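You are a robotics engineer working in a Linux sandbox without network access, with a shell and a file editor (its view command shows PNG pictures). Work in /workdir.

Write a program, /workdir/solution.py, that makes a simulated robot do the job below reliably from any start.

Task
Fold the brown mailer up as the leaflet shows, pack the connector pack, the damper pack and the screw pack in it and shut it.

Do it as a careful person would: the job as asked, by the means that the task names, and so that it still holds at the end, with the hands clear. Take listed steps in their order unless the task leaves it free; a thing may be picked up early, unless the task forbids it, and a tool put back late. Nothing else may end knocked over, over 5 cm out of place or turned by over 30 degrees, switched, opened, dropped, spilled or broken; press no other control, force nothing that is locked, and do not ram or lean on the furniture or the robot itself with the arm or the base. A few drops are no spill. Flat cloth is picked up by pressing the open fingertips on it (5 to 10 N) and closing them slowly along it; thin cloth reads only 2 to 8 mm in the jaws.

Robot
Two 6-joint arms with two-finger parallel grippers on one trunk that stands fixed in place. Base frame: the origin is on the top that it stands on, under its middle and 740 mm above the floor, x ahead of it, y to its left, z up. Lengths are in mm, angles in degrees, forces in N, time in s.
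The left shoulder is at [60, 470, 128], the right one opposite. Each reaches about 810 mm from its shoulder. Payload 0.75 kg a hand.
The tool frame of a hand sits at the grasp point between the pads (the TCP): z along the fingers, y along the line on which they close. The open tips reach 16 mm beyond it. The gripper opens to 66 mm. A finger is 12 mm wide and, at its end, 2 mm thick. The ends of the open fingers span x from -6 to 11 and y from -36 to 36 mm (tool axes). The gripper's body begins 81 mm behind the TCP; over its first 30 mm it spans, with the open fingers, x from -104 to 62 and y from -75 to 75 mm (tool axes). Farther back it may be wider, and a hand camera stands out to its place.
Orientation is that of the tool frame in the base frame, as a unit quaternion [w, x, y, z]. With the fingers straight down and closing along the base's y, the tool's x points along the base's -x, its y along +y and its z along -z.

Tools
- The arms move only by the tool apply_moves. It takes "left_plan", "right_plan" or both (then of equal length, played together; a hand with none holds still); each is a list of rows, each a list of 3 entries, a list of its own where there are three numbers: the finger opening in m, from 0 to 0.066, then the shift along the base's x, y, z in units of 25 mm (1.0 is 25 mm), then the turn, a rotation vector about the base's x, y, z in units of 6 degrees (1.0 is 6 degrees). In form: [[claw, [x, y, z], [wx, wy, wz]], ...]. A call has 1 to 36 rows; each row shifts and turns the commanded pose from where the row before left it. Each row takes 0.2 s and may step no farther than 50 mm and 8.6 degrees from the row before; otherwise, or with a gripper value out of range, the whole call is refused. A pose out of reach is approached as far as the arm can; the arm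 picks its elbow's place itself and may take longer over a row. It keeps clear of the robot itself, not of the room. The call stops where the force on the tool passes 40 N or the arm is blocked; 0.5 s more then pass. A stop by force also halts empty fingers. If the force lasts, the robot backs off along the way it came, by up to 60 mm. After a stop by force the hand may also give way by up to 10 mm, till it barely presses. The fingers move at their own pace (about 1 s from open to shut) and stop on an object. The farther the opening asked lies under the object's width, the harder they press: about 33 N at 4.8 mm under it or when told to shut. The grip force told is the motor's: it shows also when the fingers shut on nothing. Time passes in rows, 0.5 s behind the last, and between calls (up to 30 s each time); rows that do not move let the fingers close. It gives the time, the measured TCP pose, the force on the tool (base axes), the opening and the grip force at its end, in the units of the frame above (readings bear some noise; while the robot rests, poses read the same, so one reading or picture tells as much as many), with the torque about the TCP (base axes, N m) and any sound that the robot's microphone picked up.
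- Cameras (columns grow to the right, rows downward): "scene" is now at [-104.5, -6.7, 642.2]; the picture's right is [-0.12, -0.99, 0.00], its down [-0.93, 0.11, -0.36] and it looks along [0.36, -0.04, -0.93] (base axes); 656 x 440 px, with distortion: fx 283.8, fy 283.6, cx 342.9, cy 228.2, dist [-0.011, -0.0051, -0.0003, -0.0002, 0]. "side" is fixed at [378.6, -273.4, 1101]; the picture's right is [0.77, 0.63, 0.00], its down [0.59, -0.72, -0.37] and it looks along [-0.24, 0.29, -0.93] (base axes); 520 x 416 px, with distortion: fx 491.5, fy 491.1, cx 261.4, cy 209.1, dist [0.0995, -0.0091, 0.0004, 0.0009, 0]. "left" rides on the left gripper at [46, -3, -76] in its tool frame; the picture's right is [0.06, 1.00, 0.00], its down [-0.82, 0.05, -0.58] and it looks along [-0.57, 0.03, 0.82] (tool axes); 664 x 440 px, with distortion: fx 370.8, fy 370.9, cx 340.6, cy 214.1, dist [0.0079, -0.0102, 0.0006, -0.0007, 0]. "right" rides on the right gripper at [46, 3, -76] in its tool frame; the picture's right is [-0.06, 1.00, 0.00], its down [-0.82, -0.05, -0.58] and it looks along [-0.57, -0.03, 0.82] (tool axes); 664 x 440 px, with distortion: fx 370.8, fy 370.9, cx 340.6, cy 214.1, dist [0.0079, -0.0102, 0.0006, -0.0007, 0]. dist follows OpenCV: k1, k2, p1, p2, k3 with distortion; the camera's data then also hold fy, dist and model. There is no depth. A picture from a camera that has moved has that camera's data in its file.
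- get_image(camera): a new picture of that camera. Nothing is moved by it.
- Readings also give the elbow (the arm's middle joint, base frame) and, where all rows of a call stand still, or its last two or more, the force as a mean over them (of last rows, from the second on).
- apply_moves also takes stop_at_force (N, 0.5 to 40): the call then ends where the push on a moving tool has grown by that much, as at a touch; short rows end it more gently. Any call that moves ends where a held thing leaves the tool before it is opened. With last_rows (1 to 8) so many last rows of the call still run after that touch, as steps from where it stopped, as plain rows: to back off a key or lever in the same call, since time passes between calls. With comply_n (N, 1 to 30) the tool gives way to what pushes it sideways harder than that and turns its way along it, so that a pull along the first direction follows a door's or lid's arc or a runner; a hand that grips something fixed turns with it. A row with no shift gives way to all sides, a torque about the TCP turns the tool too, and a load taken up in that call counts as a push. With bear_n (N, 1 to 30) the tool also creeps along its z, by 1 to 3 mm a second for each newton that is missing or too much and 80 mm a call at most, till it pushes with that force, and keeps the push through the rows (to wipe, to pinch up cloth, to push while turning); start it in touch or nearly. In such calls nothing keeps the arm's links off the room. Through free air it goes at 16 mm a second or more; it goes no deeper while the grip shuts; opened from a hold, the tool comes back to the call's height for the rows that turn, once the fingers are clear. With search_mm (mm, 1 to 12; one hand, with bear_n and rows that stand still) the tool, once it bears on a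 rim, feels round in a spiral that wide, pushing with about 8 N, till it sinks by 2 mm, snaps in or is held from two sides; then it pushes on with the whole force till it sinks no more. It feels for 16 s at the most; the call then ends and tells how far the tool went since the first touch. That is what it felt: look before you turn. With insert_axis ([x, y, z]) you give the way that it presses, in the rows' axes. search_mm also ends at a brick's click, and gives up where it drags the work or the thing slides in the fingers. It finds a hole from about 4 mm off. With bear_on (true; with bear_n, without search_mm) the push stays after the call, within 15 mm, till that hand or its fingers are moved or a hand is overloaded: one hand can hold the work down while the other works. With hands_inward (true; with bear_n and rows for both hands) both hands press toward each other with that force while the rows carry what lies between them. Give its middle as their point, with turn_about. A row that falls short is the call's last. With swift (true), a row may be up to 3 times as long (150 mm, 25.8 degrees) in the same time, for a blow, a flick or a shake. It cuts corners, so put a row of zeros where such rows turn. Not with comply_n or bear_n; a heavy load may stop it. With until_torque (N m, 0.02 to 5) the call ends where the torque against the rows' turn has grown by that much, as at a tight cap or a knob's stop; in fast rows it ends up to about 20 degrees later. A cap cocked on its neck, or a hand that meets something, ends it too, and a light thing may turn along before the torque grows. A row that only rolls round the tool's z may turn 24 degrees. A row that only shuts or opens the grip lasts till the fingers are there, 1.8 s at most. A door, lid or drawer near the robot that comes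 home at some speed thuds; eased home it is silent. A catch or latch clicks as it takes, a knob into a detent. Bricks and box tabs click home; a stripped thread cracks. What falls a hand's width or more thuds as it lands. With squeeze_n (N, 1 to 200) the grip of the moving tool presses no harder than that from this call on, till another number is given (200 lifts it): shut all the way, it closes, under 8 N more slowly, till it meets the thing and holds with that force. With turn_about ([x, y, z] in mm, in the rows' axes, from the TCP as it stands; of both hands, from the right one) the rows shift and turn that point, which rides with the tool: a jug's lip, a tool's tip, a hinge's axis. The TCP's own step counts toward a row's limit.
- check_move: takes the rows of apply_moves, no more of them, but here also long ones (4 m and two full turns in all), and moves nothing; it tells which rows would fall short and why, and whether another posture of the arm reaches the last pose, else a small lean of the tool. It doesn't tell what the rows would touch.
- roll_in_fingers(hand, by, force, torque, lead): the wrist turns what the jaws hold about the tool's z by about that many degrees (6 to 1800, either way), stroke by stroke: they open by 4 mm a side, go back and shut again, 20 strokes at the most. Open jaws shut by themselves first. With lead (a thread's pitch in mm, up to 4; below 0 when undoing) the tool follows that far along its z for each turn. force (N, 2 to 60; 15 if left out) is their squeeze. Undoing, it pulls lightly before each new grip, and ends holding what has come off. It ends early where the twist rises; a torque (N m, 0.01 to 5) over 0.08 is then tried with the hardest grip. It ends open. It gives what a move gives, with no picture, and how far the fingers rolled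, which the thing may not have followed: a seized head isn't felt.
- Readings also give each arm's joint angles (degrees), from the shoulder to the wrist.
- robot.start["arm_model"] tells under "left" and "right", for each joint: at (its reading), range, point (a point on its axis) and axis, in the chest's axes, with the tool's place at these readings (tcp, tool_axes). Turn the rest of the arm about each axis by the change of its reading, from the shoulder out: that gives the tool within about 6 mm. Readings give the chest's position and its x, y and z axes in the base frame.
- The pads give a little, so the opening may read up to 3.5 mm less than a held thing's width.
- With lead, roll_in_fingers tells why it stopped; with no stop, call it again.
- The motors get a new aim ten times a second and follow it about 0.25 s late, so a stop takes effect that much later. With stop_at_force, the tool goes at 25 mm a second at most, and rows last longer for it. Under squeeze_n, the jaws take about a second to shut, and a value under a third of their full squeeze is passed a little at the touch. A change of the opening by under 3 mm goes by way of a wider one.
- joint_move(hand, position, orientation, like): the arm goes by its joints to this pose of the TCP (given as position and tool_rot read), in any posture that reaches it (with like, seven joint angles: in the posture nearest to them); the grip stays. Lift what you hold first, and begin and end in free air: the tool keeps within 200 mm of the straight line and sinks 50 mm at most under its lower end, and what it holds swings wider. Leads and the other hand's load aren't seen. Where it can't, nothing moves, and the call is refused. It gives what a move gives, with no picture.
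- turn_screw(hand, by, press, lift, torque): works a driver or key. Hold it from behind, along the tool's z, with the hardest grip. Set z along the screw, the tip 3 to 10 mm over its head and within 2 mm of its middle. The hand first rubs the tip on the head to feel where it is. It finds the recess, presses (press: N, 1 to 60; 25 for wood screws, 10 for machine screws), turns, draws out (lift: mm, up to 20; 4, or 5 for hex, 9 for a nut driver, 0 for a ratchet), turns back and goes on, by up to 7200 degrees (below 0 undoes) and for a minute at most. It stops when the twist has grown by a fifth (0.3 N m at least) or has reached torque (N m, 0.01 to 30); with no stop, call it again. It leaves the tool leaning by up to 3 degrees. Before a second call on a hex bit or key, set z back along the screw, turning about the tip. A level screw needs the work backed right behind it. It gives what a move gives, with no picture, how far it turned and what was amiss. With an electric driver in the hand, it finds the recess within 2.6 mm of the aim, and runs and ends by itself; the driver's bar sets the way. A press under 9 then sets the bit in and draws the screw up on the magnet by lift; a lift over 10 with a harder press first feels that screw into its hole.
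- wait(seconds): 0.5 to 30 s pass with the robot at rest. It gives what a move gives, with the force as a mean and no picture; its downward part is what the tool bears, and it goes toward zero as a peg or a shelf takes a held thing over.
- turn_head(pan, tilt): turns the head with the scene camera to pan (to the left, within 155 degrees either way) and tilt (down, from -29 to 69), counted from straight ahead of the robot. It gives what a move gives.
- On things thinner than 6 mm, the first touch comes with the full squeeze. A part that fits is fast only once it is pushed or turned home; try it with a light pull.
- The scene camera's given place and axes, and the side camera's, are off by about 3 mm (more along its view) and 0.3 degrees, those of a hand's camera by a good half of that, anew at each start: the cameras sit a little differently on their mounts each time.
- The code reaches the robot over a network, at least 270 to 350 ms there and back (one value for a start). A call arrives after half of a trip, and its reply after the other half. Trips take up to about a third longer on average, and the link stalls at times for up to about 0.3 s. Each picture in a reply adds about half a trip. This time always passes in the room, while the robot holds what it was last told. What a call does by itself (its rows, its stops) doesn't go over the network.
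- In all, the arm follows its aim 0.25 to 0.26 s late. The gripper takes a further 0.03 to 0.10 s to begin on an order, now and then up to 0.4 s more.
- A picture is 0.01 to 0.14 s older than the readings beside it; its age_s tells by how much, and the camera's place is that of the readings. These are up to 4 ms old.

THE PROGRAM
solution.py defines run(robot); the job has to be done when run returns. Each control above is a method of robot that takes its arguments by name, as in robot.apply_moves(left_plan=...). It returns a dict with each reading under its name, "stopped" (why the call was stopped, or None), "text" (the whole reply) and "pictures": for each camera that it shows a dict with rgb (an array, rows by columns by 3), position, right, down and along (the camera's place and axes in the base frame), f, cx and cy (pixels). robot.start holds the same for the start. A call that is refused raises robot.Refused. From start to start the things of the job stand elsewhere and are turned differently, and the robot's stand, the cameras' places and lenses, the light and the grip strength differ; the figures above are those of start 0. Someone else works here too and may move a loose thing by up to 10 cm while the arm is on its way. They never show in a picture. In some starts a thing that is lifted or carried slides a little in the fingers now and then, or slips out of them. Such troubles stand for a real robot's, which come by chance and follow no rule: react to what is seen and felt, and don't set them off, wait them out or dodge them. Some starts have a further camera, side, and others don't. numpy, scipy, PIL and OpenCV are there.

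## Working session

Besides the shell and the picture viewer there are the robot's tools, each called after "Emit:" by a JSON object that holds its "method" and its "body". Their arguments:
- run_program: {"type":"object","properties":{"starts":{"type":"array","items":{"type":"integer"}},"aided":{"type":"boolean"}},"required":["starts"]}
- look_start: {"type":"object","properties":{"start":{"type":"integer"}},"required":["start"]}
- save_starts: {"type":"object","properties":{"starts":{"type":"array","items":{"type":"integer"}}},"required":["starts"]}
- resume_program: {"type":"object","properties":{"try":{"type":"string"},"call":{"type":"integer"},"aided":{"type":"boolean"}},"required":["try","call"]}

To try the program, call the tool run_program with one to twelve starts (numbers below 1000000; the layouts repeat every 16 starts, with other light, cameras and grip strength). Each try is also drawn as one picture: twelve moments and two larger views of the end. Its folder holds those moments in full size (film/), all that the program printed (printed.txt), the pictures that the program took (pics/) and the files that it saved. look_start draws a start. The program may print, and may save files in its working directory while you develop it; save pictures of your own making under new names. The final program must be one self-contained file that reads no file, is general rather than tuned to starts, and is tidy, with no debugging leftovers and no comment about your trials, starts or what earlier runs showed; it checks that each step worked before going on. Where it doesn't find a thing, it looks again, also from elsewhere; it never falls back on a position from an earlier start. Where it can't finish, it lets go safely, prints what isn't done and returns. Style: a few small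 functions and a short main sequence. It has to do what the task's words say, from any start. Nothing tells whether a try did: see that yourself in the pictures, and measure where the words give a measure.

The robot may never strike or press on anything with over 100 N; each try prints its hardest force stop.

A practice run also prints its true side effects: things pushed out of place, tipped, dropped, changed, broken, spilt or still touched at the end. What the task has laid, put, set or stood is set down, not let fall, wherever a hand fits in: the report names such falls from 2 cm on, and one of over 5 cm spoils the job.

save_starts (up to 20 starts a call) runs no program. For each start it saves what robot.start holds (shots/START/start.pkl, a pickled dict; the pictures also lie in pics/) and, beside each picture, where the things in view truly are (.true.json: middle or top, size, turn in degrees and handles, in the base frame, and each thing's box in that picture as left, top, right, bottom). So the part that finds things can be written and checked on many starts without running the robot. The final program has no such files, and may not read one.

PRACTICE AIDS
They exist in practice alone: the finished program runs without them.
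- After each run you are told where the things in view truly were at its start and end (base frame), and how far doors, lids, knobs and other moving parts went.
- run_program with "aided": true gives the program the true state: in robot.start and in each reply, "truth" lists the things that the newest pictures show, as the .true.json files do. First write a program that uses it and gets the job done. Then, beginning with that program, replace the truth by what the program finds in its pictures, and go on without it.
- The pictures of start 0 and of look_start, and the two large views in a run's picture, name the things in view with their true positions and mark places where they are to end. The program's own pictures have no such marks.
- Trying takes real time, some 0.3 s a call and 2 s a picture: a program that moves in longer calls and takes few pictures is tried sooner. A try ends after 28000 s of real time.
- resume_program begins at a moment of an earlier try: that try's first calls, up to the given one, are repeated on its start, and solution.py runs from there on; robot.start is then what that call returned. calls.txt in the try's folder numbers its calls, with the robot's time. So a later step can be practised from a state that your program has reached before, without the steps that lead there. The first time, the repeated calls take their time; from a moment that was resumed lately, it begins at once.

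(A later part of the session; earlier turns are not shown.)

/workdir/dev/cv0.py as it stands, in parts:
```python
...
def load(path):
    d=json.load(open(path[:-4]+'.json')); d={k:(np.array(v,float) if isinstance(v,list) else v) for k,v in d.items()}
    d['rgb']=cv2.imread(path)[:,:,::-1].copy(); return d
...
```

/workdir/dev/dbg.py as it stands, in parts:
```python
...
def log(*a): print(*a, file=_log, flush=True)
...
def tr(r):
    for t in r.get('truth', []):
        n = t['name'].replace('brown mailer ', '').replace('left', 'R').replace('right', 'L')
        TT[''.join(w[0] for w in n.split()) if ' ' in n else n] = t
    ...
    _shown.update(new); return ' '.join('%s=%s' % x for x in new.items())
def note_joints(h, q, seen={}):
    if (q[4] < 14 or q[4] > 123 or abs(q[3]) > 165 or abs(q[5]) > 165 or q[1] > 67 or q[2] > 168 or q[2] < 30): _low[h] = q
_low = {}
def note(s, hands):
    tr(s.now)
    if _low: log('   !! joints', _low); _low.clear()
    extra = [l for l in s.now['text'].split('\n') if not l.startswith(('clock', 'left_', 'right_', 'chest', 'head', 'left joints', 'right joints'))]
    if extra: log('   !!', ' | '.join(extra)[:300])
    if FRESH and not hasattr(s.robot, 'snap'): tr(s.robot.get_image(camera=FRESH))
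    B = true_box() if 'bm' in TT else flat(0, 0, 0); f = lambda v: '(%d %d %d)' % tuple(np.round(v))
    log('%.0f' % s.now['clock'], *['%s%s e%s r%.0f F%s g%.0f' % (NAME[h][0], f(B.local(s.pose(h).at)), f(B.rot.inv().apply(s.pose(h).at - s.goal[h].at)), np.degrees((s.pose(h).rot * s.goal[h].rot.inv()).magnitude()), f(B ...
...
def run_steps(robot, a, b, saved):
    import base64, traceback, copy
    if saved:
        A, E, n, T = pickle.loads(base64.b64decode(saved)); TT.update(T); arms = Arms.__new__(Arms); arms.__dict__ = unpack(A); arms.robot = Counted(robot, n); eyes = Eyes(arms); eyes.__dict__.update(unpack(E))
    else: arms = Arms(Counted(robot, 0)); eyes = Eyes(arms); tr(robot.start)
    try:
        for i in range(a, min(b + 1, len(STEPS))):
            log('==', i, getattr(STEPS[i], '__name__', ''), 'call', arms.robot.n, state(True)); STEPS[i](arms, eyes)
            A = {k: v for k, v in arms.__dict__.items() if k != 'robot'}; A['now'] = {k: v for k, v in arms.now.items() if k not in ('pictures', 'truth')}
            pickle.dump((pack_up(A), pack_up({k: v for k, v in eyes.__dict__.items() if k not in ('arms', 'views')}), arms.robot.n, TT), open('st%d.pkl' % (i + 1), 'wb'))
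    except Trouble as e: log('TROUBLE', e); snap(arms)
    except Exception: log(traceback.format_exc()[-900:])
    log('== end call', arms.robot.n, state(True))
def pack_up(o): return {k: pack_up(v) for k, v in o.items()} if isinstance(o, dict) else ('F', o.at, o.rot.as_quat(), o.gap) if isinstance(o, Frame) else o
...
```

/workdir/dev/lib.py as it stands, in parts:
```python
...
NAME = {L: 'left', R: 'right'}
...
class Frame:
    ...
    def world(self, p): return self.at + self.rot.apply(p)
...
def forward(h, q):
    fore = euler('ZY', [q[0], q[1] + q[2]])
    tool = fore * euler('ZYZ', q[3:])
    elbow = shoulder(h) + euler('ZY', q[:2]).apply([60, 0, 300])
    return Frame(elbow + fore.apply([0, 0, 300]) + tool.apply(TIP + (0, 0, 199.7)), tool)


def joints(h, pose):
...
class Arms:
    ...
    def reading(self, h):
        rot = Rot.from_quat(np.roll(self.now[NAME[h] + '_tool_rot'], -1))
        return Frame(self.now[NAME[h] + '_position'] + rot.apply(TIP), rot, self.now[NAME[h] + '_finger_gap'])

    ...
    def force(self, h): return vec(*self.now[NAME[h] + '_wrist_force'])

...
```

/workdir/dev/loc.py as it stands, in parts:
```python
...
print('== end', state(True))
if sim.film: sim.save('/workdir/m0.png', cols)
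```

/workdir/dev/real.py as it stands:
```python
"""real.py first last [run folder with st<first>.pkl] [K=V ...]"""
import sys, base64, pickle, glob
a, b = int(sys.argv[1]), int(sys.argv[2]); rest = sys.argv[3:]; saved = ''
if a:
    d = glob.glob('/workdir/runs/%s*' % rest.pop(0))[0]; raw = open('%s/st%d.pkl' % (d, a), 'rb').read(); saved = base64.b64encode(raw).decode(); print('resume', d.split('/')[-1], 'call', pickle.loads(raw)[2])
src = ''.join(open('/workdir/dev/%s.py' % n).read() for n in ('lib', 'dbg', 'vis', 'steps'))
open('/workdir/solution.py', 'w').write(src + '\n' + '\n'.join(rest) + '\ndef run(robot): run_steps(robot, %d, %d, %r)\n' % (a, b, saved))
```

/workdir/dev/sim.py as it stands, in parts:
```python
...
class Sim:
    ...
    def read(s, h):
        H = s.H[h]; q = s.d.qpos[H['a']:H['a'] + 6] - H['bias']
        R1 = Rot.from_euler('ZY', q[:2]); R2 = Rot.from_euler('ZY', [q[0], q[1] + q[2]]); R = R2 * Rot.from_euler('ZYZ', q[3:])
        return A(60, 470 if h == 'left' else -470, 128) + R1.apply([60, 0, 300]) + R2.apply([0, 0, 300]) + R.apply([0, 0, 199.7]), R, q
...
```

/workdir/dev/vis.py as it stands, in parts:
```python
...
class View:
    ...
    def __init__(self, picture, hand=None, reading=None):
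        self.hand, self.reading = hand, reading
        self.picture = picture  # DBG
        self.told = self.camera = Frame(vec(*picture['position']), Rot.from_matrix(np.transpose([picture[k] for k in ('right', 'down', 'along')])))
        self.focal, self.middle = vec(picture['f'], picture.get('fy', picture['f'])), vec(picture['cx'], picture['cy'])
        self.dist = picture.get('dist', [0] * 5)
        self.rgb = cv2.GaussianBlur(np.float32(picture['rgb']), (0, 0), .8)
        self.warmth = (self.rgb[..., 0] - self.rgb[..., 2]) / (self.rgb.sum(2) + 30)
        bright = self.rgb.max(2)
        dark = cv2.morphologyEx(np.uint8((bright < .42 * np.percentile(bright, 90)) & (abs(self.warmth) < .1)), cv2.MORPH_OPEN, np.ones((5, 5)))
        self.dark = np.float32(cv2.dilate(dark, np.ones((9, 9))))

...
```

```bash
cd /workdir; cat > dev/crop.py <<'E'
"""crop.py cols scale files: side pictures cropped round the work place"""
import sys, json, cv2, numpy as np
cols, sc = int(sys.argv[1]), float(sys.argv[2]); ims = []
for f in sys.argv[3:]:
    im = cv2.imread(f); j = json.load(open(f[:-4] + '.json'))
    if 'side' in f or 'scene' in f:
        p = np.array([j['right'], j['down'], j['along']]) @ (np.array([260, -70, 70]) - j['position']); c = p[:2] / p[2] * j['f'] + (j['cx'], j['cy']); w = int(520 * j['f'] / p[2])
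        im = cv2.getRectSubPix(im, (w, w * 3 // 4), tuple(c))
    im = cv2.resize(im, (int(400 * sc), int(300 * sc)), interpolation=cv2.INTER_CUBIC); cv2.putText(im, f.split('/')[-1][:-4], (3, 14), 0, .45, (0, 255, 255)); ims.append(im)
if ims:
    ims += [0 * ims[0]] * (-len(ims) % cols); cv2.imwrite('/workdir/m0.png', np.vstack([np.hstack(ims[i:i + cols]) for i in range(0, len(ims), cols)]))
E
cat > dev/show.sh <<'E'
#!/bin/bash
# show.sh [cols] [scale] [pattern]
cd /workdir; D=$(ls -dt runs/* | head -1); echo $D; cat $D/log.txt | cut -c1-220; python3 dev/crop.py ${1:-4} ${2:-0.9} $(ls $D/pics/*.png | grep -v /000_ | grep -E "${3:-side}")
E
dev/show.sh 5 .9
```

```text
runs/018_start6
== 3 raise_back_wall call 55 fw=78 box=290,-89,2/90/0
  see 0 [291.9 -90.4  90.3] err [ 1.9 -1.4  0.3] q 0.93
100 l(12 -21 4) e(1 5 -15) r2 F(-5 -3 1) g0 r(-288 -64 -16) e(2 -1 4) r1 F(0 0 1) g0 | fw=75 box=291,-83,2/91/0
101 l(15 -26 10) e(6 0 -9) r3 F(-1 0 -2) g0 r(-289 -63 -18) e(1 0 2) r1 F(1 -1 1) g0 | box=291,-82,2/91/0
102 l(9 -29 21) e(0 -3 2) r2 F(0 1 -1) g0 r(-290 -63 -21) e(1 0 -1) r1 F(0 0 1) g0 | 
104 l(4 -31 8) e(-5 -5 20) r1 F(0 0 2) g0 | 
105 l(4 -30 4) e(-5 -5 22) r1 F(1 0 4) g0 | box=292,-82,2/91/0
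106 l(4 -31 4) e(-7 -6 28) r1 F(3 1 8) g0 | box=292,-84,2/91/0
107 l(5 -31 4) e(-9 -6 33) r1 F(4 1 12) g0 | box=293,-86,2/91/0
108 l(5 -31 4) e(-10 -7 36) r2 F(5 3 14) g0 | box=293,-87,1/91/0
113 r(-86 -25 45) e(-7 -3 -3) r1 F(-6 2 3) g0 | bw=66 box=294,-87,1/91/0
  # behind 
115 r(-66 -24 41) e(-9 -2 -10) r2 F(-6 -1 1) g0 | bw=87
116 r(-48 -24 38) e(-7 -2 -8) r2 F(-3 0 1) g0 | bw=111
117 r(-41 -24 35) e(-11 -3 -4) r2 F(-17 8 12) g0 | bw=121 lid=-18 box=295,-87,1/91/0
119 r(-35 -25 31) e(-10 -4 -2) r2 F(-15 6 12) g0 | bw=134 lid=-41 box=295,-86,1/91/0
120 r(-32 -25 29) e(-11 -4 1) r2 F(-18 9 17) g0 | Lbe=-5 Rbe=-5 bw=138 lid=-48 box=296,-86,1/91/0
121 r(-30 -25 26) e(-11 -6 5) r2 F(-22 11 24) g0 | Lbe=-16 Rbe=-16 bw=143 lid=-56 box=298,-85,1/91/0
122 r(-28 -25 24) e(-11 -8 9) r3 F(-25 13 27) g0 | Lbe=-27 Rbe=-27 bw=147 lid=-62 box=299,-84,1/91/0
  # over Lbe=-30 Rbe=-30 box=300,-84,1/91/0
125 r(-86 -18 48) e(0 -3 -2) r1 F(0 -1 1) g0 | Lbe=-13 Rbe=-13 bw=80 lid=-28
128 l(34 -29 98) e(-7 -5 3) r2 F(-5 -2 0) g0 r(-169 -192 37) e(-1 1 -5) r2 F(0 6 2) g0 | bw=73 box=294,-79,2/92/0
== 4 take_front_wall call 76 Lbe=-13 Rbe=-13 bw=73 fw=74 lid=-28 box=294,-79,2/92/0
  see 1 [295.7 -81.9  91.4] err [ 1.7 -2.9 -0.6] fw 72(74) bw 74(73) lid -30(-28) q 0.83
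130 l(78 71 89) e(-5 -3 8) r2 F(-5 -1 0) g40 | 
131 l(83 71 82) e(0 -3 0) r2 F(-4 0 0) g40 | 
132 l(83 74 82) e(0 1 0) r2 F(-3 -1 0) g40 | 
136 l(59 62 42) e(2 1 9) r1 F(4 0 0) g2 | bw=71 fw=88 box=295,-78,2/92/0
140 l(61 61 42) e(-3 3 10) r1 F(0 4 1) g2 | bw=69 box=270,-48,2/26/0
141 l(60 62 42) e(-3 0 15) r0 F(0 2 5) g2 | box=271,-51,2/25/0
142 l(60 61 41) e(-3 0 18) r0 F(0 3 10) g2 | 
  # turned 
== 5 step call 85 Lbe=-12 Rbe=-13 bw=69 fw=87 lid=-28 box=271,-51,2/25/0
  see 2 [271.7 -53.2  25.2] err [ 0.7 -2.2  0.2] bw 69(69) lid -29(-28) q 0.89
148 r(-98 -136 18) e(-4 -2 -2) r1 F(-2 0 1) g0 | 
149 r(-94 -135 18) e(0 0 -2) r1 F(-2 1 0) g0 | 
152 r(-19 -101 18) e(-2 -2 -2) r1 F(-3 -1 2) g0 | Rbe=86 bw=78
155 r(-38 -59 18) e(4 -2 -2) r1 F(-3 -1 0) g0 | Rbe=151 bw=66 box=271,-52,2/25/0
  # ear 
158 r(-16 -175 73) e(0 2 -9) r2 F(0 -1 -2) g0 | Rbe=79
   !! joints {-1: array([ 23.1,  68.7,  19.6,  45.3, 120.5, -22.3])}
160 r(95 -131 5) e(0 2 -15) r2 F(7 0 -2) g0 | 
161 r(94 -134 15) e(-1 -1 -5) r3 F(0 0 -2) g0 | 
162 r(96 -133 21) e(1 0 1) r2 F(1 0 -2) g0 | 
166 r(29 -103 30) e(5 -4 10) r1 F(4 -1 0) g0 | Rfe=81 box=268,-52,2/23/0
168 r(42 -60 28) e(3 -4 8) r1 F(1 -1 -2) g0 | Rfe=164 box=273,-52,2/26/0
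  # ear 
172 r(15 -176 89) e(2 1 8) r2 F(0 0 -2) g0 | Rfe=87
== 6 <lambda> call 99 Lbe=-12 Rbe=79 Rfe=87 bw=66 fw=87 lid=-28 box=273,-52,2/26/0
  see 3 [274.2 -54.4  25.9] err [ 1.2 -2.4 -0.1] bw 66(66) lid -29(-28) Rbe 79(79) Rfe 97(87) q 0.92 0.43
175 r(10 -207 -11) e(3 1 14) r2 F(2 -1 -1) g0 | Row=2
179 r(11 -105 115) e(3 -1 8) r2 F(1 -1 -1) g0 | Rbe=86 Rfe=89 Riw=6 Row=82 Rwt=7
  # up 
182 r(11 -96 91) e(3 -3 10) r2 F(0 -1 1) g48 | Rbe=92 Riw=14 Row=90 Rwt=16
184 r(11 -84 80) e(4 -2 18) r1 F(-2 0 3) g47 | Rbe=97 Rwt=45
  # roll box=273,-52,2/25/0
186 r(13 -81 72) e(4 1 20) r1 F(-2 0 4) g45 | Rbe=94 Riw=21 Row=88 Rwt=56
187 r(12 -81 69) e(4 4 27) r1 F(-5 -1 14) g39 | Rbe=96 Riw=30 Rwt=54 box=273,-52,2/26/0
  # roll 
189 r(12 -84 67) e(4 5 32) r2 F(-8 -2 18) g29 | Rbe=98 Riw=42 Row=90 Rwt=50
190 r(13 -90 65) e(5 7 35) r2 F(-7 -2 21) g16 | Rbe=94 Rfe=93 Riw=84 Rwt=32
197 r(13 -91 65) e(6 6 35) r2 F(-7 -2 21) g14 | Rbe=92 Riw=105 Rwt=17 box=274,-52,2/26/0
  # shut 
== end call 114 Lbe=-12 Rbe=92 Rfe=93 Riw=105 Row=90 Rwt=17 bw=66 fw=87 lid=-28 box=274,-52,2/26/0
```

View /workdir/m0.png

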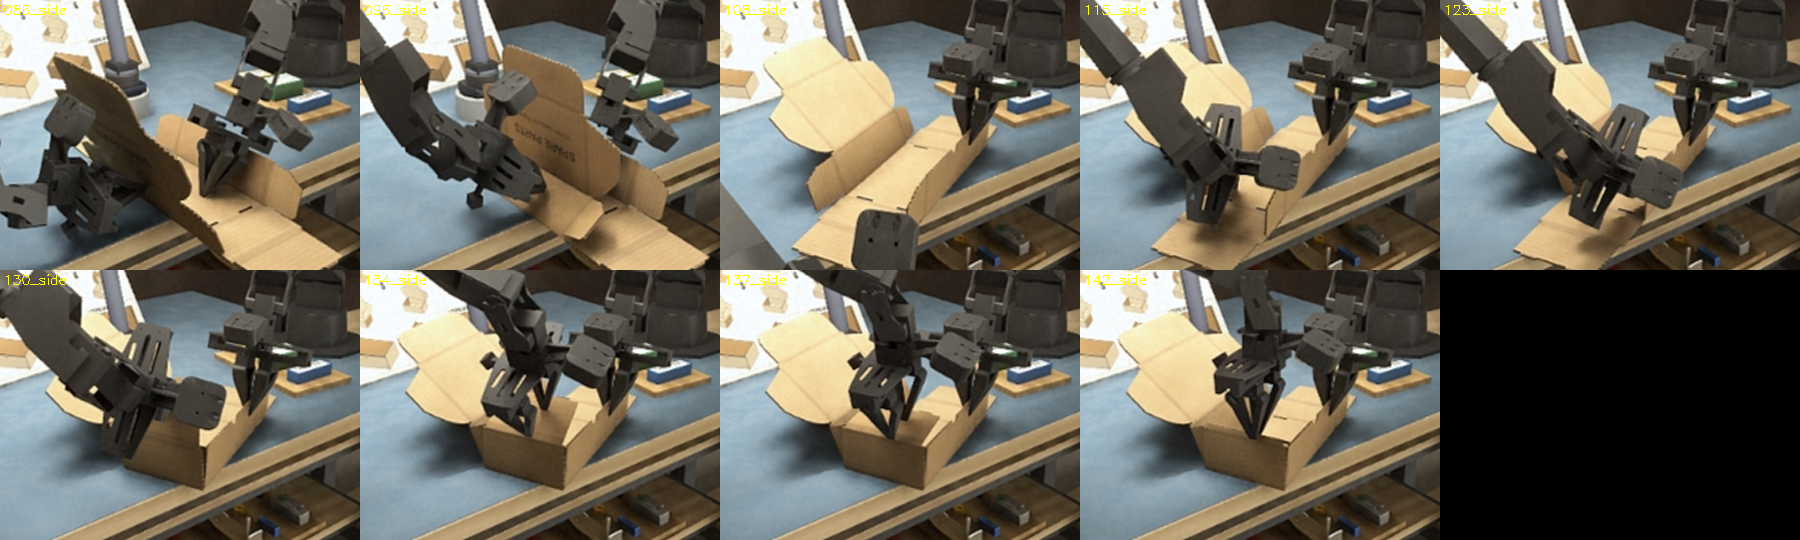

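```bash
cd /workdir; python3 - <<'E'
s=open('dev/dbg.py').read()
s=s.replace("def note_joints(h, q, seen={}):\n","HIST = []\ndef note_joints(h, q, seen={}):\n    HIST.append(('row', h, q))\n")
s=s.replace("    tr(s.now)\n    if _low","    tr(s.now); HIST.extend(('end', h, joints(h, s.reading(h)), s.force(h)) for h in hands)\n    if _low")
s=s.replace("    log('== end call'","    pickle.dump(HIST, open('hist.pkl', 'wb')); log('== end call'")
open('dev/dbg.py','w').write(s)
E
python3 dev/real.py 0 0 "def wander(arms, eyes):
    rng = np.random.default_rng(1); arms.move({h: aside(h) for h in NAME})
    for i in range(60):
        P = {}
        for h in NAME:
            while True:
                q0 = joints(h, arms.goal[h]); q = q0 + rng.normal(size=6) * vec(10, 14, 22, 25, 18, 25) * (1 if i % 3 else .08); p = forward(h, q)
                if 200 < p.at[0] < 450 and 130 < p.at[1] * h < 400 and 130 < p.at[2] < 260 and p.rot.apply([0, 0, 1])[2] < -.1 and p.back(200).at[1] * h > 130 and 25 < q[4] < 118 and abs(q[3]) < 130 and abs(q[5]) < 160 and q[1] < 62 and 30 < q[2] < 155: break
            P[h] = p
        arms.move(P)
STEPS = [wander]"
```

```text
(no output)
```

Emit:
{"method": "run_program", "body": {"starts": [6,21], "aided": true}}

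```text
start 6: the program ran to its end; ended at 114 s after 61 calls; force stops 0; side effects: none; picture: runs/019_start6/film.png
truly, at the start (base frame, mm): brown mailer middle [165.0, -93.0, 2.0], turned 75.0 degrees; connector pack middle [130.0, 284.0, 28.0], turned 84.0 degrees; brown mailer inside top [161.0, -92.0, 3.0], turned 75.0 degrees; damper pack middle [209.0, 277.0, 23.0], turned 89.0 degrees; screw pack middle [52.0, 291.0, 22.0], turned 79.0 degrees; parts board middle [127.0, 284.0, 6.0], turned 85.0 degrees; brown mailer left front ear middle [219.0, -234.0, 2.0], turned to -0.0 degrees (shut 90.0, open 0.0); brown mailer left inner wall middle [112.0, -285.0, 2.0], turned to 0.0 degrees (shut 90.0, open 0.0); brown mailer left wall top middle [121.0, -252.0, 2.0], turned to 0.0 degrees (shut 90.0, open 0.0); brown mailer left outer wall middle [130.0, -219.0, 2.0], turned to -0.0 degrees (shut 90.0, open 0.0); brown mailer right inner wall middle [218.0, 99.0, 2.0], turned to 0.0 degrees (shut 90.0, open 0.0); brown mailer front wall middle [252.0, -117.0, 2.0], turned to 0.0 degrees (shut 90.0, open 0.0); brown mailer right wall top middle [209.0, 66.0, 2.0], turned to 0.0 degrees (shut 90.0, open 0.0)
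truly, at the end (base frame, mm): brown mailer middle [165.0, -93.0, 2.0], turned 75.0 degrees; connector pack middle [130.0, 284.0, 28.0], turned 84.0 degrees; brown mailer inside top [161.0, -92.0, 3.0], turned 75.0 degrees; damper pack middle [209.0, 277.0, 23.0], turned 89.0 degrees; screw pack middle [52.0, 291.0, 22.0], turned 79.0 degrees; brown mailer left front ear middle [219.0, -234.0, 2.0], turned to -0.0 degrees (shut 90.0, open 0.0); brown mailer front wall middle [252.0, -117.0, 2.0], turned to 0.0 degrees (shut 90.0, open 0.0); brown mailer left wall top middle [121.0, -252.0, 2.0], turned to 0.0 degrees (shut 90.0, open 0.0); brown mailer left outer wall middle [130.0, -219.0, 2.0], turned to -0.0 degrees (shut 90.0, open 0.0); parts board middle [127.0, 284.0, 6.0], turned 85.0 degrees; brown mailer left inner wall middle [112.0, -285.0, 2.0], turned to 0.0 degrees (shut 90.0, open 0.0); brown mailer right inner wall middle [218.0, 99.0, 2.0], turned to 0.0 degrees (shut 90.0, open 0.0); brown mailer left back ear middle [47.0, -186.0, 2.0], turned to 0.0 degrees (shut 90.0, open 0.0); brown mailer right wall top middle [209.0, 66.0, 2.0], turned to 0.0 degrees (shut 90.0, open 0.0); brown mailer right front ear middle [283.0, 0.0, 2.0], turned to -0.0 degrees (shut 90.0, open 0.0); brown mailer back wall middle [78.0, -69.0, 2.0], turned to -0.0 degrees (shut 90.0, open 0.0)
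truly, parts that move: brown mailer left front ear turns from 90 (shut) to 0 (open) degrees: -0 at the start, -0 to -0 on the way, -0 at the end; brown mailer left inner wall turns from 90 (shut) to 0 (open) degrees: 0 at the start, 0 to 0 on the way, 0 at the end; brown mailer left wall top turns from 90 (shut) to 0 (open) degrees: 0 at the start, 0 to 0 on the way, 0 at the end; brown mailer left outer wall turns from 90 (shut) to 0 (open) degrees: -0 at the start, -0 to -0 on the way, -0 at the end; brown mailer right inner wall turns from 90 (shut) to 0 (open) degrees: 0 at the start, 0 to 0 on the way, 0 at the end; brown mailer front wall turns from 90 (shut) to 0 (open) degrees: 0 at the start, 0 to 0 on the way, 0 at the end; brown mailer right wall top turns from 90 (shut) to 0 (open) degrees: 0 at the start, 0 to 0 on the way, 0 at the end; brown mailer right outer wall turns from 90 (shut) to 0 (open) degrees: -0 at the start, -0 to -0 on the way, -0 at the end

start 21: the program ran to its end; ended at 113 s after 61 calls; force stops 0; side effects: none; picture: runs/019_start21/film.png
truly, at the start (base frame, mm): brown mailer middle [152.0, -108.0, 2.0], turned 70.0 degrees; connector pack middle [135.0, 282.0, 28.0], turned 85.0 degrees; brown mailer inside top [148.0, -107.0, 3.0], turned 70.0 degrees; damper pack middle [214.0, 277.0, 23.0], turned 90.0 degrees; screw pack middle [56.0, 288.0, 22.0], turned 80.0 degrees; brown mailer left front ear middle [194.0, -253.0, 2.0], turned to -0.0 degrees (shut 90.0, open 0.0); parts board middle [132.0, 282.0, 6.0], turned 86.0 degrees; brown mailer left inner wall middle [84.0, -295.0, 2.0], turned to 0.0 degrees (shut 90.0, open 0.0); brown mailer left wall top middle [95.0, -263.0, 2.0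], turned to 0.0 degrees (shut 90.0, open 0.0); brown mailer front wall middle [237.0, -139.0, 2.0], turned to 0.0 degrees (shut 90.0, open 0.0); brown mailer left outer wall middle [107.0, -230.0, 2.0], turned to -0.0 degrees (shut 90.0, open 0.0)
truly, at the end (base frame, mm): brown mailer middle [152.0, -108.0, 2.0], turned 70.0 degrees; connector pack middle [135.0, 282.0, 28.0], turned 85.0 degrees; brown mailer inside top [148.0, -107.0, 3.0], turned 70.0 degrees; damper pack middle [214.0, 277.0, 23.0], turned 90.0 degrees; screw pack middle [56.0, 288.0, 22.0], turned 80.0 degrees; brown mailer left front ear middle [194.0, -253.0, 2.0], turned to -0.0 degrees (shut 90.0, open 0.0); brown mailer front wall middle [237.0, -139.0, 2.0], turned to 0.0 degrees (shut 90.0, open 0.0); parts board middle [132.0, 282.0, 6.0], turned 86.0 degrees; brown mailer left outer wall middle [107.0, -230.0, 2.0], turned to -0.0 degrees (shut 90.0, open 0.0); brown mailer left wall top middle [95.0, -263.0, 2.0], turned to 0.0 degrees (shut 90.0, open 0.0); brown mailer left inner wall middle [84.0, -295.0, 2.0], turned to 0.0 degrees (shut 90.0, open 0.0); brown mailer right front ear middle [278.0, -25.0, 2.0], turned to -0.0 degrees (shut 90.0, open 0.0); brown mailer right inner wall middle [221.0, 79.0, 2.0], turned to 0.0 degrees (shut 90.0, open 0.0); brown mailer left back ear middle [27.0, -191.0, 2.0], turned to 0.0 degrees (shut 90.0, open 0.0); brown mailer right wall top middle [209.0, 47.0, 2.0], turned to 0.0 degrees (shut 90.0, open 0.0); brown mailer back wall middle [67.0, -77.0, 2.0], turned to -0.0 degrees (shut 90.0, open 0.0)
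truly, parts that move: brown mailer left front ear turns from 90 (shut) to 0 (open) degrees: -0 at the start, -0 to -0 on the way, -0 at the end; brown mailer left inner wall turns from 90 (shut) to 0 (open) degrees: 0 at the start, 0 to 0 on the way, 0 at the end; brown mailer left wall top turns from 90 (shut) to 0 (open) degrees: 0 at the start, 0 to 0 on the way, 0 at the end; brown mailer front wall turns from 90 (shut) to 0 (open) degrees: 0 at the start, 0 to 0 on the way, 0 at the end; brown mailer left outer wall turns from 90 (shut) to 0 (open) degrees: -0 at the start, -0 to -0 on the way, -0 at the end; brown mailer right inner wall turns from 90 (shut) to 0 (open) degrees: 0 at the start, 0 to 0 on the way, 0 at the end; brown mailer right wall top turns from 90 (shut) to 0 (open) degrees: 0 at the start, 0 to 0 on the way, 0 at the end; brown mailer right front ear turns from 90 (shut) to 0 (open) degrees: -0 at the start, -0 to -0 on the way, -0 at the end
```

```bash
cd /workdir/dev; cat > /tmp/sag.py <<'E'
exec(open('lib.py').read()+open('dbg.py').read()); import glob
np.set_printoptions(precision=2)
for f in sorted(glob.glob('../runs/019*/hist.pkl')):
  H=pickle.load(open(f,'rb'))
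  for h in NAME:
    ev=[e for e in H if e[1]==h]; out=[]; res=[]
    Q=[];M=[]
    for a,b in zip(ev,ev[1:]):
        if b[0]=='end' and a[0]=='row': Q.append(a[2]);M.append(b[2])
    Q,M=np.array(Q),np.array(M)
    lev=lambda p:np.array([[(forward(h,q+u*.5).world(p)[2]-forward(h,q-u*.5).world(p)[2])*57.3/1000 for u in np.eye(6)] for q in Q])
    L1,L2,L3=lev((0,0,-216)),lev((0,0,-116)),lev((-100,0,-216))
    for j in range(6):
        best=None
        for w in np.arange(.05,1.6,.05):
            x=None;S=[]
            for a,b in zip(ev,ev[1:]):
                if a[0]=='row':
                    x=a[2][j] if x is None else np.clip(x,a[2][j]-w,a[2][j]+w)
                    if b[0]=='end': S.append(x-a[2][j])
            y=M[:,j]-Q[:,j]-S; A=np.c_[L1[:,j],L2[:,j]-L1[:,j],L3[:,j]-L1[:,j],np.ones(len(y))]; c=np.linalg.lstsq(A,y,rcond=1e-4)[0]; r=(y-A@c).std()
            if best is None or r<best[0]: best=(r,w,c)
        print(f[8:19],h,j,'raw %.2f rms %.2f w %.2f'%(np.sqrt(((M-Q)[:,j]**2).mean()),*best[:2]),best[2])
E
python3 /tmp/sag.py
```

```text
019_start21 1 0 raw 0.37 rms 0.31 w 0.05 [-0.   0.   0.   0.2]
019_start21 1 1 raw 0.63 rms 0.23 w 0.65 [-3.79 -0.25  7.1  -0.66]
019_start21 1 2 raw 0.60 rms 0.19 w 0.45 [11.93 -1.21 -7.5   2.86]
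019_start21 1 3 raw 1.21 rms 0.52 w 0.35 [ -0.5  -10.76  13.29   0.07]
019_start21 1 4 raw 1.02 rms 0.49 w 0.20 [-0.45 -3.62 11.43  1.11]
019_start21 1 5 raw 1.18 rms 0.70 w 0.10 [  0.91  -0.   -22.81   0.36]
019_start21 -1 0 raw 0.52 rms 0.37 w 0.10 [ 0.   -0.   -0.   -0.34]
019_start21 -1 1 raw 0.67 rms 0.17 w 0.50 [-3.7  -3.88  8.16 -0.42]
019_start21 -1 2 raw 0.60 rms 0.23 w 0.45 [ 0.93  1.88 -6.44 -0.11]
019_start21 -1 3 raw 0.78 rms 0.28 w 0.20 [-0.54 -2.62 13.72 -0.03]
019_start21 -1 4 raw 0.85 rms 0.31 w 0.25 [-0.47 -4.58 12.2   0.76]
019_start21 -1 5 raw 0.90 rms 0.51 w 0.40 [  0.66   0.   -16.48  -0.19]
019_start6/ 1 0 raw 0.44 rms 0.29 w 0.10 [-0.    0.    0.    0.31]
019_start6/ 1 1 raw 0.66 rms 0.20 w 0.55 [-2.83 -0.17  5.63 -0.24]
019_start6/ 1 2 raw 0.54 rms 0.19 w 0.45 [ 2.29 -2.25 -6.94  0.22]
019_start6/ 1 3 raw 1.08 rms 0.50 w 0.30 [-0.44 -8.19 11.63  0.02]
019_start6/ 1 4 raw 0.79 rms 0.37 w 0.20 [-0.36 -3.42  9.35  0.83]
019_start6/ 1 5 raw 1.11 rms 0.59 w 0.10 [  0.85  -0.   -21.31   0.49]
019_start6/ -1 0 raw 0.54 rms 0.40 w 0.10 [ 0.   -0.   -0.   -0.33]
019_start6/ -1 1 raw 0.65 rms 0.18 w 0.50 [-3.7  -4.25  7.26 -0.46]
019_start6/ -1 2 raw 0.64 rms 0.25 w 0.45 [ 3.39  1.37 -6.96  0.54]
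019_start6/ -1 3 raw 0.83 rms 0.25 w 0.25 [-0.59 -4.98 15.13  0.01]
019_start6/ -1 4 raw 0.86 rms 0.30 w 0.25 [-0.49 -5.11 12.53  0.77]
019_start6/ -1 5 raw 0.95 rms 0.54 w 0.30 [  0.72   0.   -18.1   -0.28]
```

```bash
cd /workdir/dev; ls -la . ..; cat lib.py
```

```text
.:
total 3088
drwxr-xr-x 2 agent agent    4096 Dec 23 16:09 .
drwxr-xr-x 7 agent agent    4096 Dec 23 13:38 ..
-rw-r--r-- 1 agent agent 2995328 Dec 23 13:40 blank_med.npy
-rw-r--r-- 1 agent agent    2536 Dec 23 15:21 cal.py
-rw-r--r-- 1 agent agent    1495 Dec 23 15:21 cal2.py
-rw-r--r-- 1 agent agent     867 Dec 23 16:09 crop.py
-rw-r--r-- 1 agent agent    1202 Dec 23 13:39 cv0.py
-rw-r--r-- 1 agent agent    5587 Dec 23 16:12 dbg.py
-rw-r--r-- 1 agent agent    1216 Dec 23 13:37 e1.py
-rw-r--r-- 1 agent agent     993 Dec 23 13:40 e2.py
-rw-r--r-- 1 agent agent    1494 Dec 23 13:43 e3.py
-rw-r--r-- 1 agent agent    1316 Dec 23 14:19 e4.py
-rw-r--r-- 1 agent agent     716 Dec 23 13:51 e5.py
-rw-r--r-- 1 agent agent    1602 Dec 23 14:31 e6.py
-rw-r--r-- 1 agent agent     738 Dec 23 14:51 e7.py
-rw-r--r-- 1 agent agent    4731 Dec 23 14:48 hist.pkl
-rw-r--r-- 1 agent agent    6805 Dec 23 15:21 lib.py
-rw-r--r-- 1 agent agent    5434 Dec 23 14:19 lib0.py
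-rw-r--r-- 1 agent agent    6864 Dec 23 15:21 lib1.py
-rw-r--r-- 1 agent agent    1135 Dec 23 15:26 loc.py
-rw-r--r-- 1 agent agent       0 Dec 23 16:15 log.txt
-rw-r--r-- 1 agent agent     815 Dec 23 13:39 mont.py
-rw-r--r-- 1 agent agent     623 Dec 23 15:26 real.py
-rwxr-xr-x 1 agent agent     226 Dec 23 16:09 show.sh
-rw-r--r-- 1 agent agent   18579 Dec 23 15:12 sim.py
-rw-r--r-- 1 agent agent    6915 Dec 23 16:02 steps.py
-rw-r--r-- 1 agent agent    2076 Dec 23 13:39 t1.py
-rw-r--r-- 1 agent agent     786 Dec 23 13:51 t2.py
-rw-r--r-- 1 agent agent   10865 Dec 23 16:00 vis.py
-rw-r--r-- 1 agent agent    3514 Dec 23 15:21 vis1.py

..:
total 1880
drwxr-xr-x  7 agent agent    4096 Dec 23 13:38 .
drwxr-xr-x 22 root  root     4096 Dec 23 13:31 ..
drwxr-xr-x  2 agent agent    4096 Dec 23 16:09 dev
-rw-r--r--  1 agent agent 1352714 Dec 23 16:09 m0.png
-rw-r--r--  1 agent agent  507341 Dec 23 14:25 m1.png
drwxr-xr-x  2 agent agent    4096 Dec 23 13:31 pics
drwxr-xr-x 24 agent agent    4096 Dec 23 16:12 runs
drwxr-xr-x 18 agent agent    4096 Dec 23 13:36 shots
-rw-r--r--  1 agent agent   30867 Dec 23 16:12 solution.py
drwxr-xr-x  3 agent agent    4096 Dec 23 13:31 start0
import cv2
import numpy as np
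from scipy.optimize import least_squares
from scipy.spatial.transform import Rotation as Rot

L, R = 1, -1
NAME = {L: 'left', R: 'right'}
TIP = np.array([4., 0, 16])


class Trouble(Exception):
    """A step did not work."""


def vec(*v): return np.array(v, float)
def cos(a): return np.cos(np.radians(a))
def sin(a): return np.sin(np.radians(a))
def euler(axes, angles): return Rot.from_euler(axes, angles, degrees=True)
def flat(x, y, yaw): return Frame(vec(x, y, 0), euler('z', yaw))


class Frame:
    """A place and axes; for a hand, those of its fingertips, with the gap between them."""

    def __init__(self, at, rot, gap=0):
        self.at, self.rot, self.gap = at, rot, gap

    @property
    def yaw(self): return np.degrees(np.arctan2(*self.rot.apply([1, 0, 0])[1::-1]))
    def world(self, p): return self.at + self.rot.apply(p)
    def local(self, p): return self.rot.inv().apply(p - self.at)
    def shifted(self, x=0, y=0, z=0): return Frame(self.at + (x, y, z), self.rot, self.gap)
    def back(self, by): return Frame(self.world((0, 0, -by)), self.rot, self.gap)
    def opened(self, gap): return Frame(self.at, self.rot, gap)
    def carry(self, other): return Frame(self.world(other.at), self.rot * other.rot, other.gap)
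    def relative(self, other): return Frame(self.local(other.at), self.rot.inv() * other.rot, other.gap)

    def hinged(self, point, axis, angle):
        rot = self.rot * Rot.from_rotvec(vec(*axis) * angle, degrees=True)
        return Frame(self.world(point) - rot.apply(point), rot)

    def hand(self, p, heading, pitch, roll=0, gap=0, side=L):
        """A hand's pose in this frame; with no roll the jaws close sideways. Side R mirrors it."""
        return self.carry(Frame(vec(*p) * (1, side, 1), euler('ZYZ', [side * heading, 90 + pitch, side * roll]), gap))


def shoulder(h): return vec(60, 470 * h, 128)


def forward(h, q):
    fore = euler('ZY', [q[0], q[1] + q[2]])
    tool = fore * euler('ZYZ', q[3:])
    elbow = shoulder(h) + euler('ZY', q[:2]).apply([60, 0, 300])
    return Frame(elbow + fore.apply([0, 0, 300]) + tool.apply(TIP + (0, 0, 199.7)), tool)


def joints(h, pose):
    wrist = pose.world(-TIP - (0, 0, 199.7)) - shoulder(h)
    span, upper, crank = min(np.linalg.norm(wrist), 605), np.hypot(60, 300), np.arctan2(60, 300)
    waist = np.arctan2(wrist[1], wrist[0])
    lean = np.arctan2(np.hypot(*wrist[:2]), wrist[2]) - np.arccos((upper ** 2 + span ** 2 - 300 ** 2) / (2 * upper * span))
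    bend = np.arccos((span ** 2 - upper ** 2 - 300 ** 2) / (600 * upper))
    hand = (Rot.from_euler('ZY', [waist, lean + bend]).inv() * pose.rot).as_euler('ZYZ')
    return np.degrees(np.r_[waist, lean - crank, bend + crank, hand])


def with_offsets(h, pose, offsets):
    q = joints(h, pose)
    moved = forward(h, q + offsets)
    return Frame(pose.at + moved.at - forward(h, q).at, moved.rot, pose.gap)


class Arms:
    """Moves the hands through poses, allowing for the joints' offsets and for sag."""

    def __init__(self, robot):
        self.robot, self.now = robot, robot.start
        self.offsets = {h: np.zeros(6) for h in NAME}
        self.trim = {h: np.zeros(3) for h in NAME}
        self.sent = {h: self.reading(h) for h in NAME}
        self.goal = dict(self.sent)

    def reading(self, h):
        rot = Rot.from_quat(np.roll(self.now[NAME[h] + '_tool_rot'], -1))
        return Frame(self.now[NAME[h] + '_position'] + rot.apply(TIP), rot, self.now[NAME[h] + '_finger_gap'])

    def pose(self, h): return with_offsets(h, self.reading(h), self.offsets[h])
    def force(self, h): return vec(*self.now[NAME[h] + '_wrist_force'])

    def between(self, h, end, n):
        """n poses on the way to end: the tips go straight, the wrist turns by its joints."""
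        start = self.goal[h]
        turns = np.linspace(joints(h, start), joints(h, end), n + 1)
        places = np.linspace([*start.at, start.gap], [*end.at, end.gap], n + 1)
        return [Frame(p[:3], forward(h, q).rot, p[3]) for p, q in zip(places, turns)]

    def row(self, h, pose):
        old, new = self.sent[h], with_offsets(h, pose.shifted(*self.trim[h]), -self.offsets[h])
        self.sent[h], self.goal[h] = new, pose
        note_joints(h, joints(h, new))  # DBG
        return [float(np.clip(pose.gap, 0, 66)) / 1000, ((new.world(-TIP) - old.world(-TIP)) / 25).tolist(),
                ((new.rot * old.rot.inv()).as_rotvec(degrees=True) / 6).tolist()]

    def move(self, paths, step=40, rest=0, **options):
        """Leads each hand through its poses, step mm a row, and then stands still for rest rows."""
        paths = {h: p if isinstance(p, list) else [p] for h, p in paths.items()}
        rows = {h: [] for h in paths}
        for k in range(max(map(len, paths.values()))):
            ends, n = {h: p[min(k, len(p) - 1)] for h, p in paths.items()}, 1
            for h, end in ends.items():
                way = self.between(h, end, 6)
                swing = 6 * max(np.degrees((b.rot * a.rot.inv()).magnitude()) for a, b in zip(way, way[1:]))
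                n = max(n, swing / 7.8, np.linalg.norm(end.at - way[0].at) / step, abs(end.gap - way[0].gap) / 13)
            for h, end in ends.items():
                rows[h] += [self.row(h, p) for p in self.between(h, end, int(np.ceil(n)))[1:]]
        for plan in rows.values():
            plan += [[plan[-1][0], [0, 0, 0], [0, 0, 0]]] * rest
        for i in range(0, len(plan), 36):
            self.now = self.robot.apply_moves(**{NAME[h] + '_plan': r[i:i + 36] for h, r in rows.items()}, **options)
            note(self, paths)  # DBG
            if self.now['stopped'] or 'out of reach' in self.now['text']:
                raise Trouble('a move was cut short')

    def resync(self, h):
        """Takes the hand's measured place for its aim, after a call that has changed the aim."""
        self.trim[h] = np.zeros(3)
        self.row(h, Frame(self.pose(h).at, self.goal[h].rot, self.goal[h].gap))

    def settle(self, *hands, within=1.5):
        """Corrects the aim until hands in free air are where they should be."""
        for _ in range(3):
            off = {h: self.goal[h].at - self.pose(h).at for h in hands}
            if max(abs(o).max() for o in off.values()) < within:
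                break
            for h in hands:
                self.trim[h] = np.clip(self.trim[h] + off[h], -20, 20)
            self.move({h: self.goal[h] for h in hands})

    def press(self, h, force):
        """Lowers the aim until the hand presses down with about that force."""
        for _ in range(10):
            short = force - self.force(h)[2]
            if short < 2:
                return
            self.move({h: self.goal[h].shifted(z=-np.clip(short * .7, 2, 6))})
        raise Trouble('the hand found nothing to press on')
```

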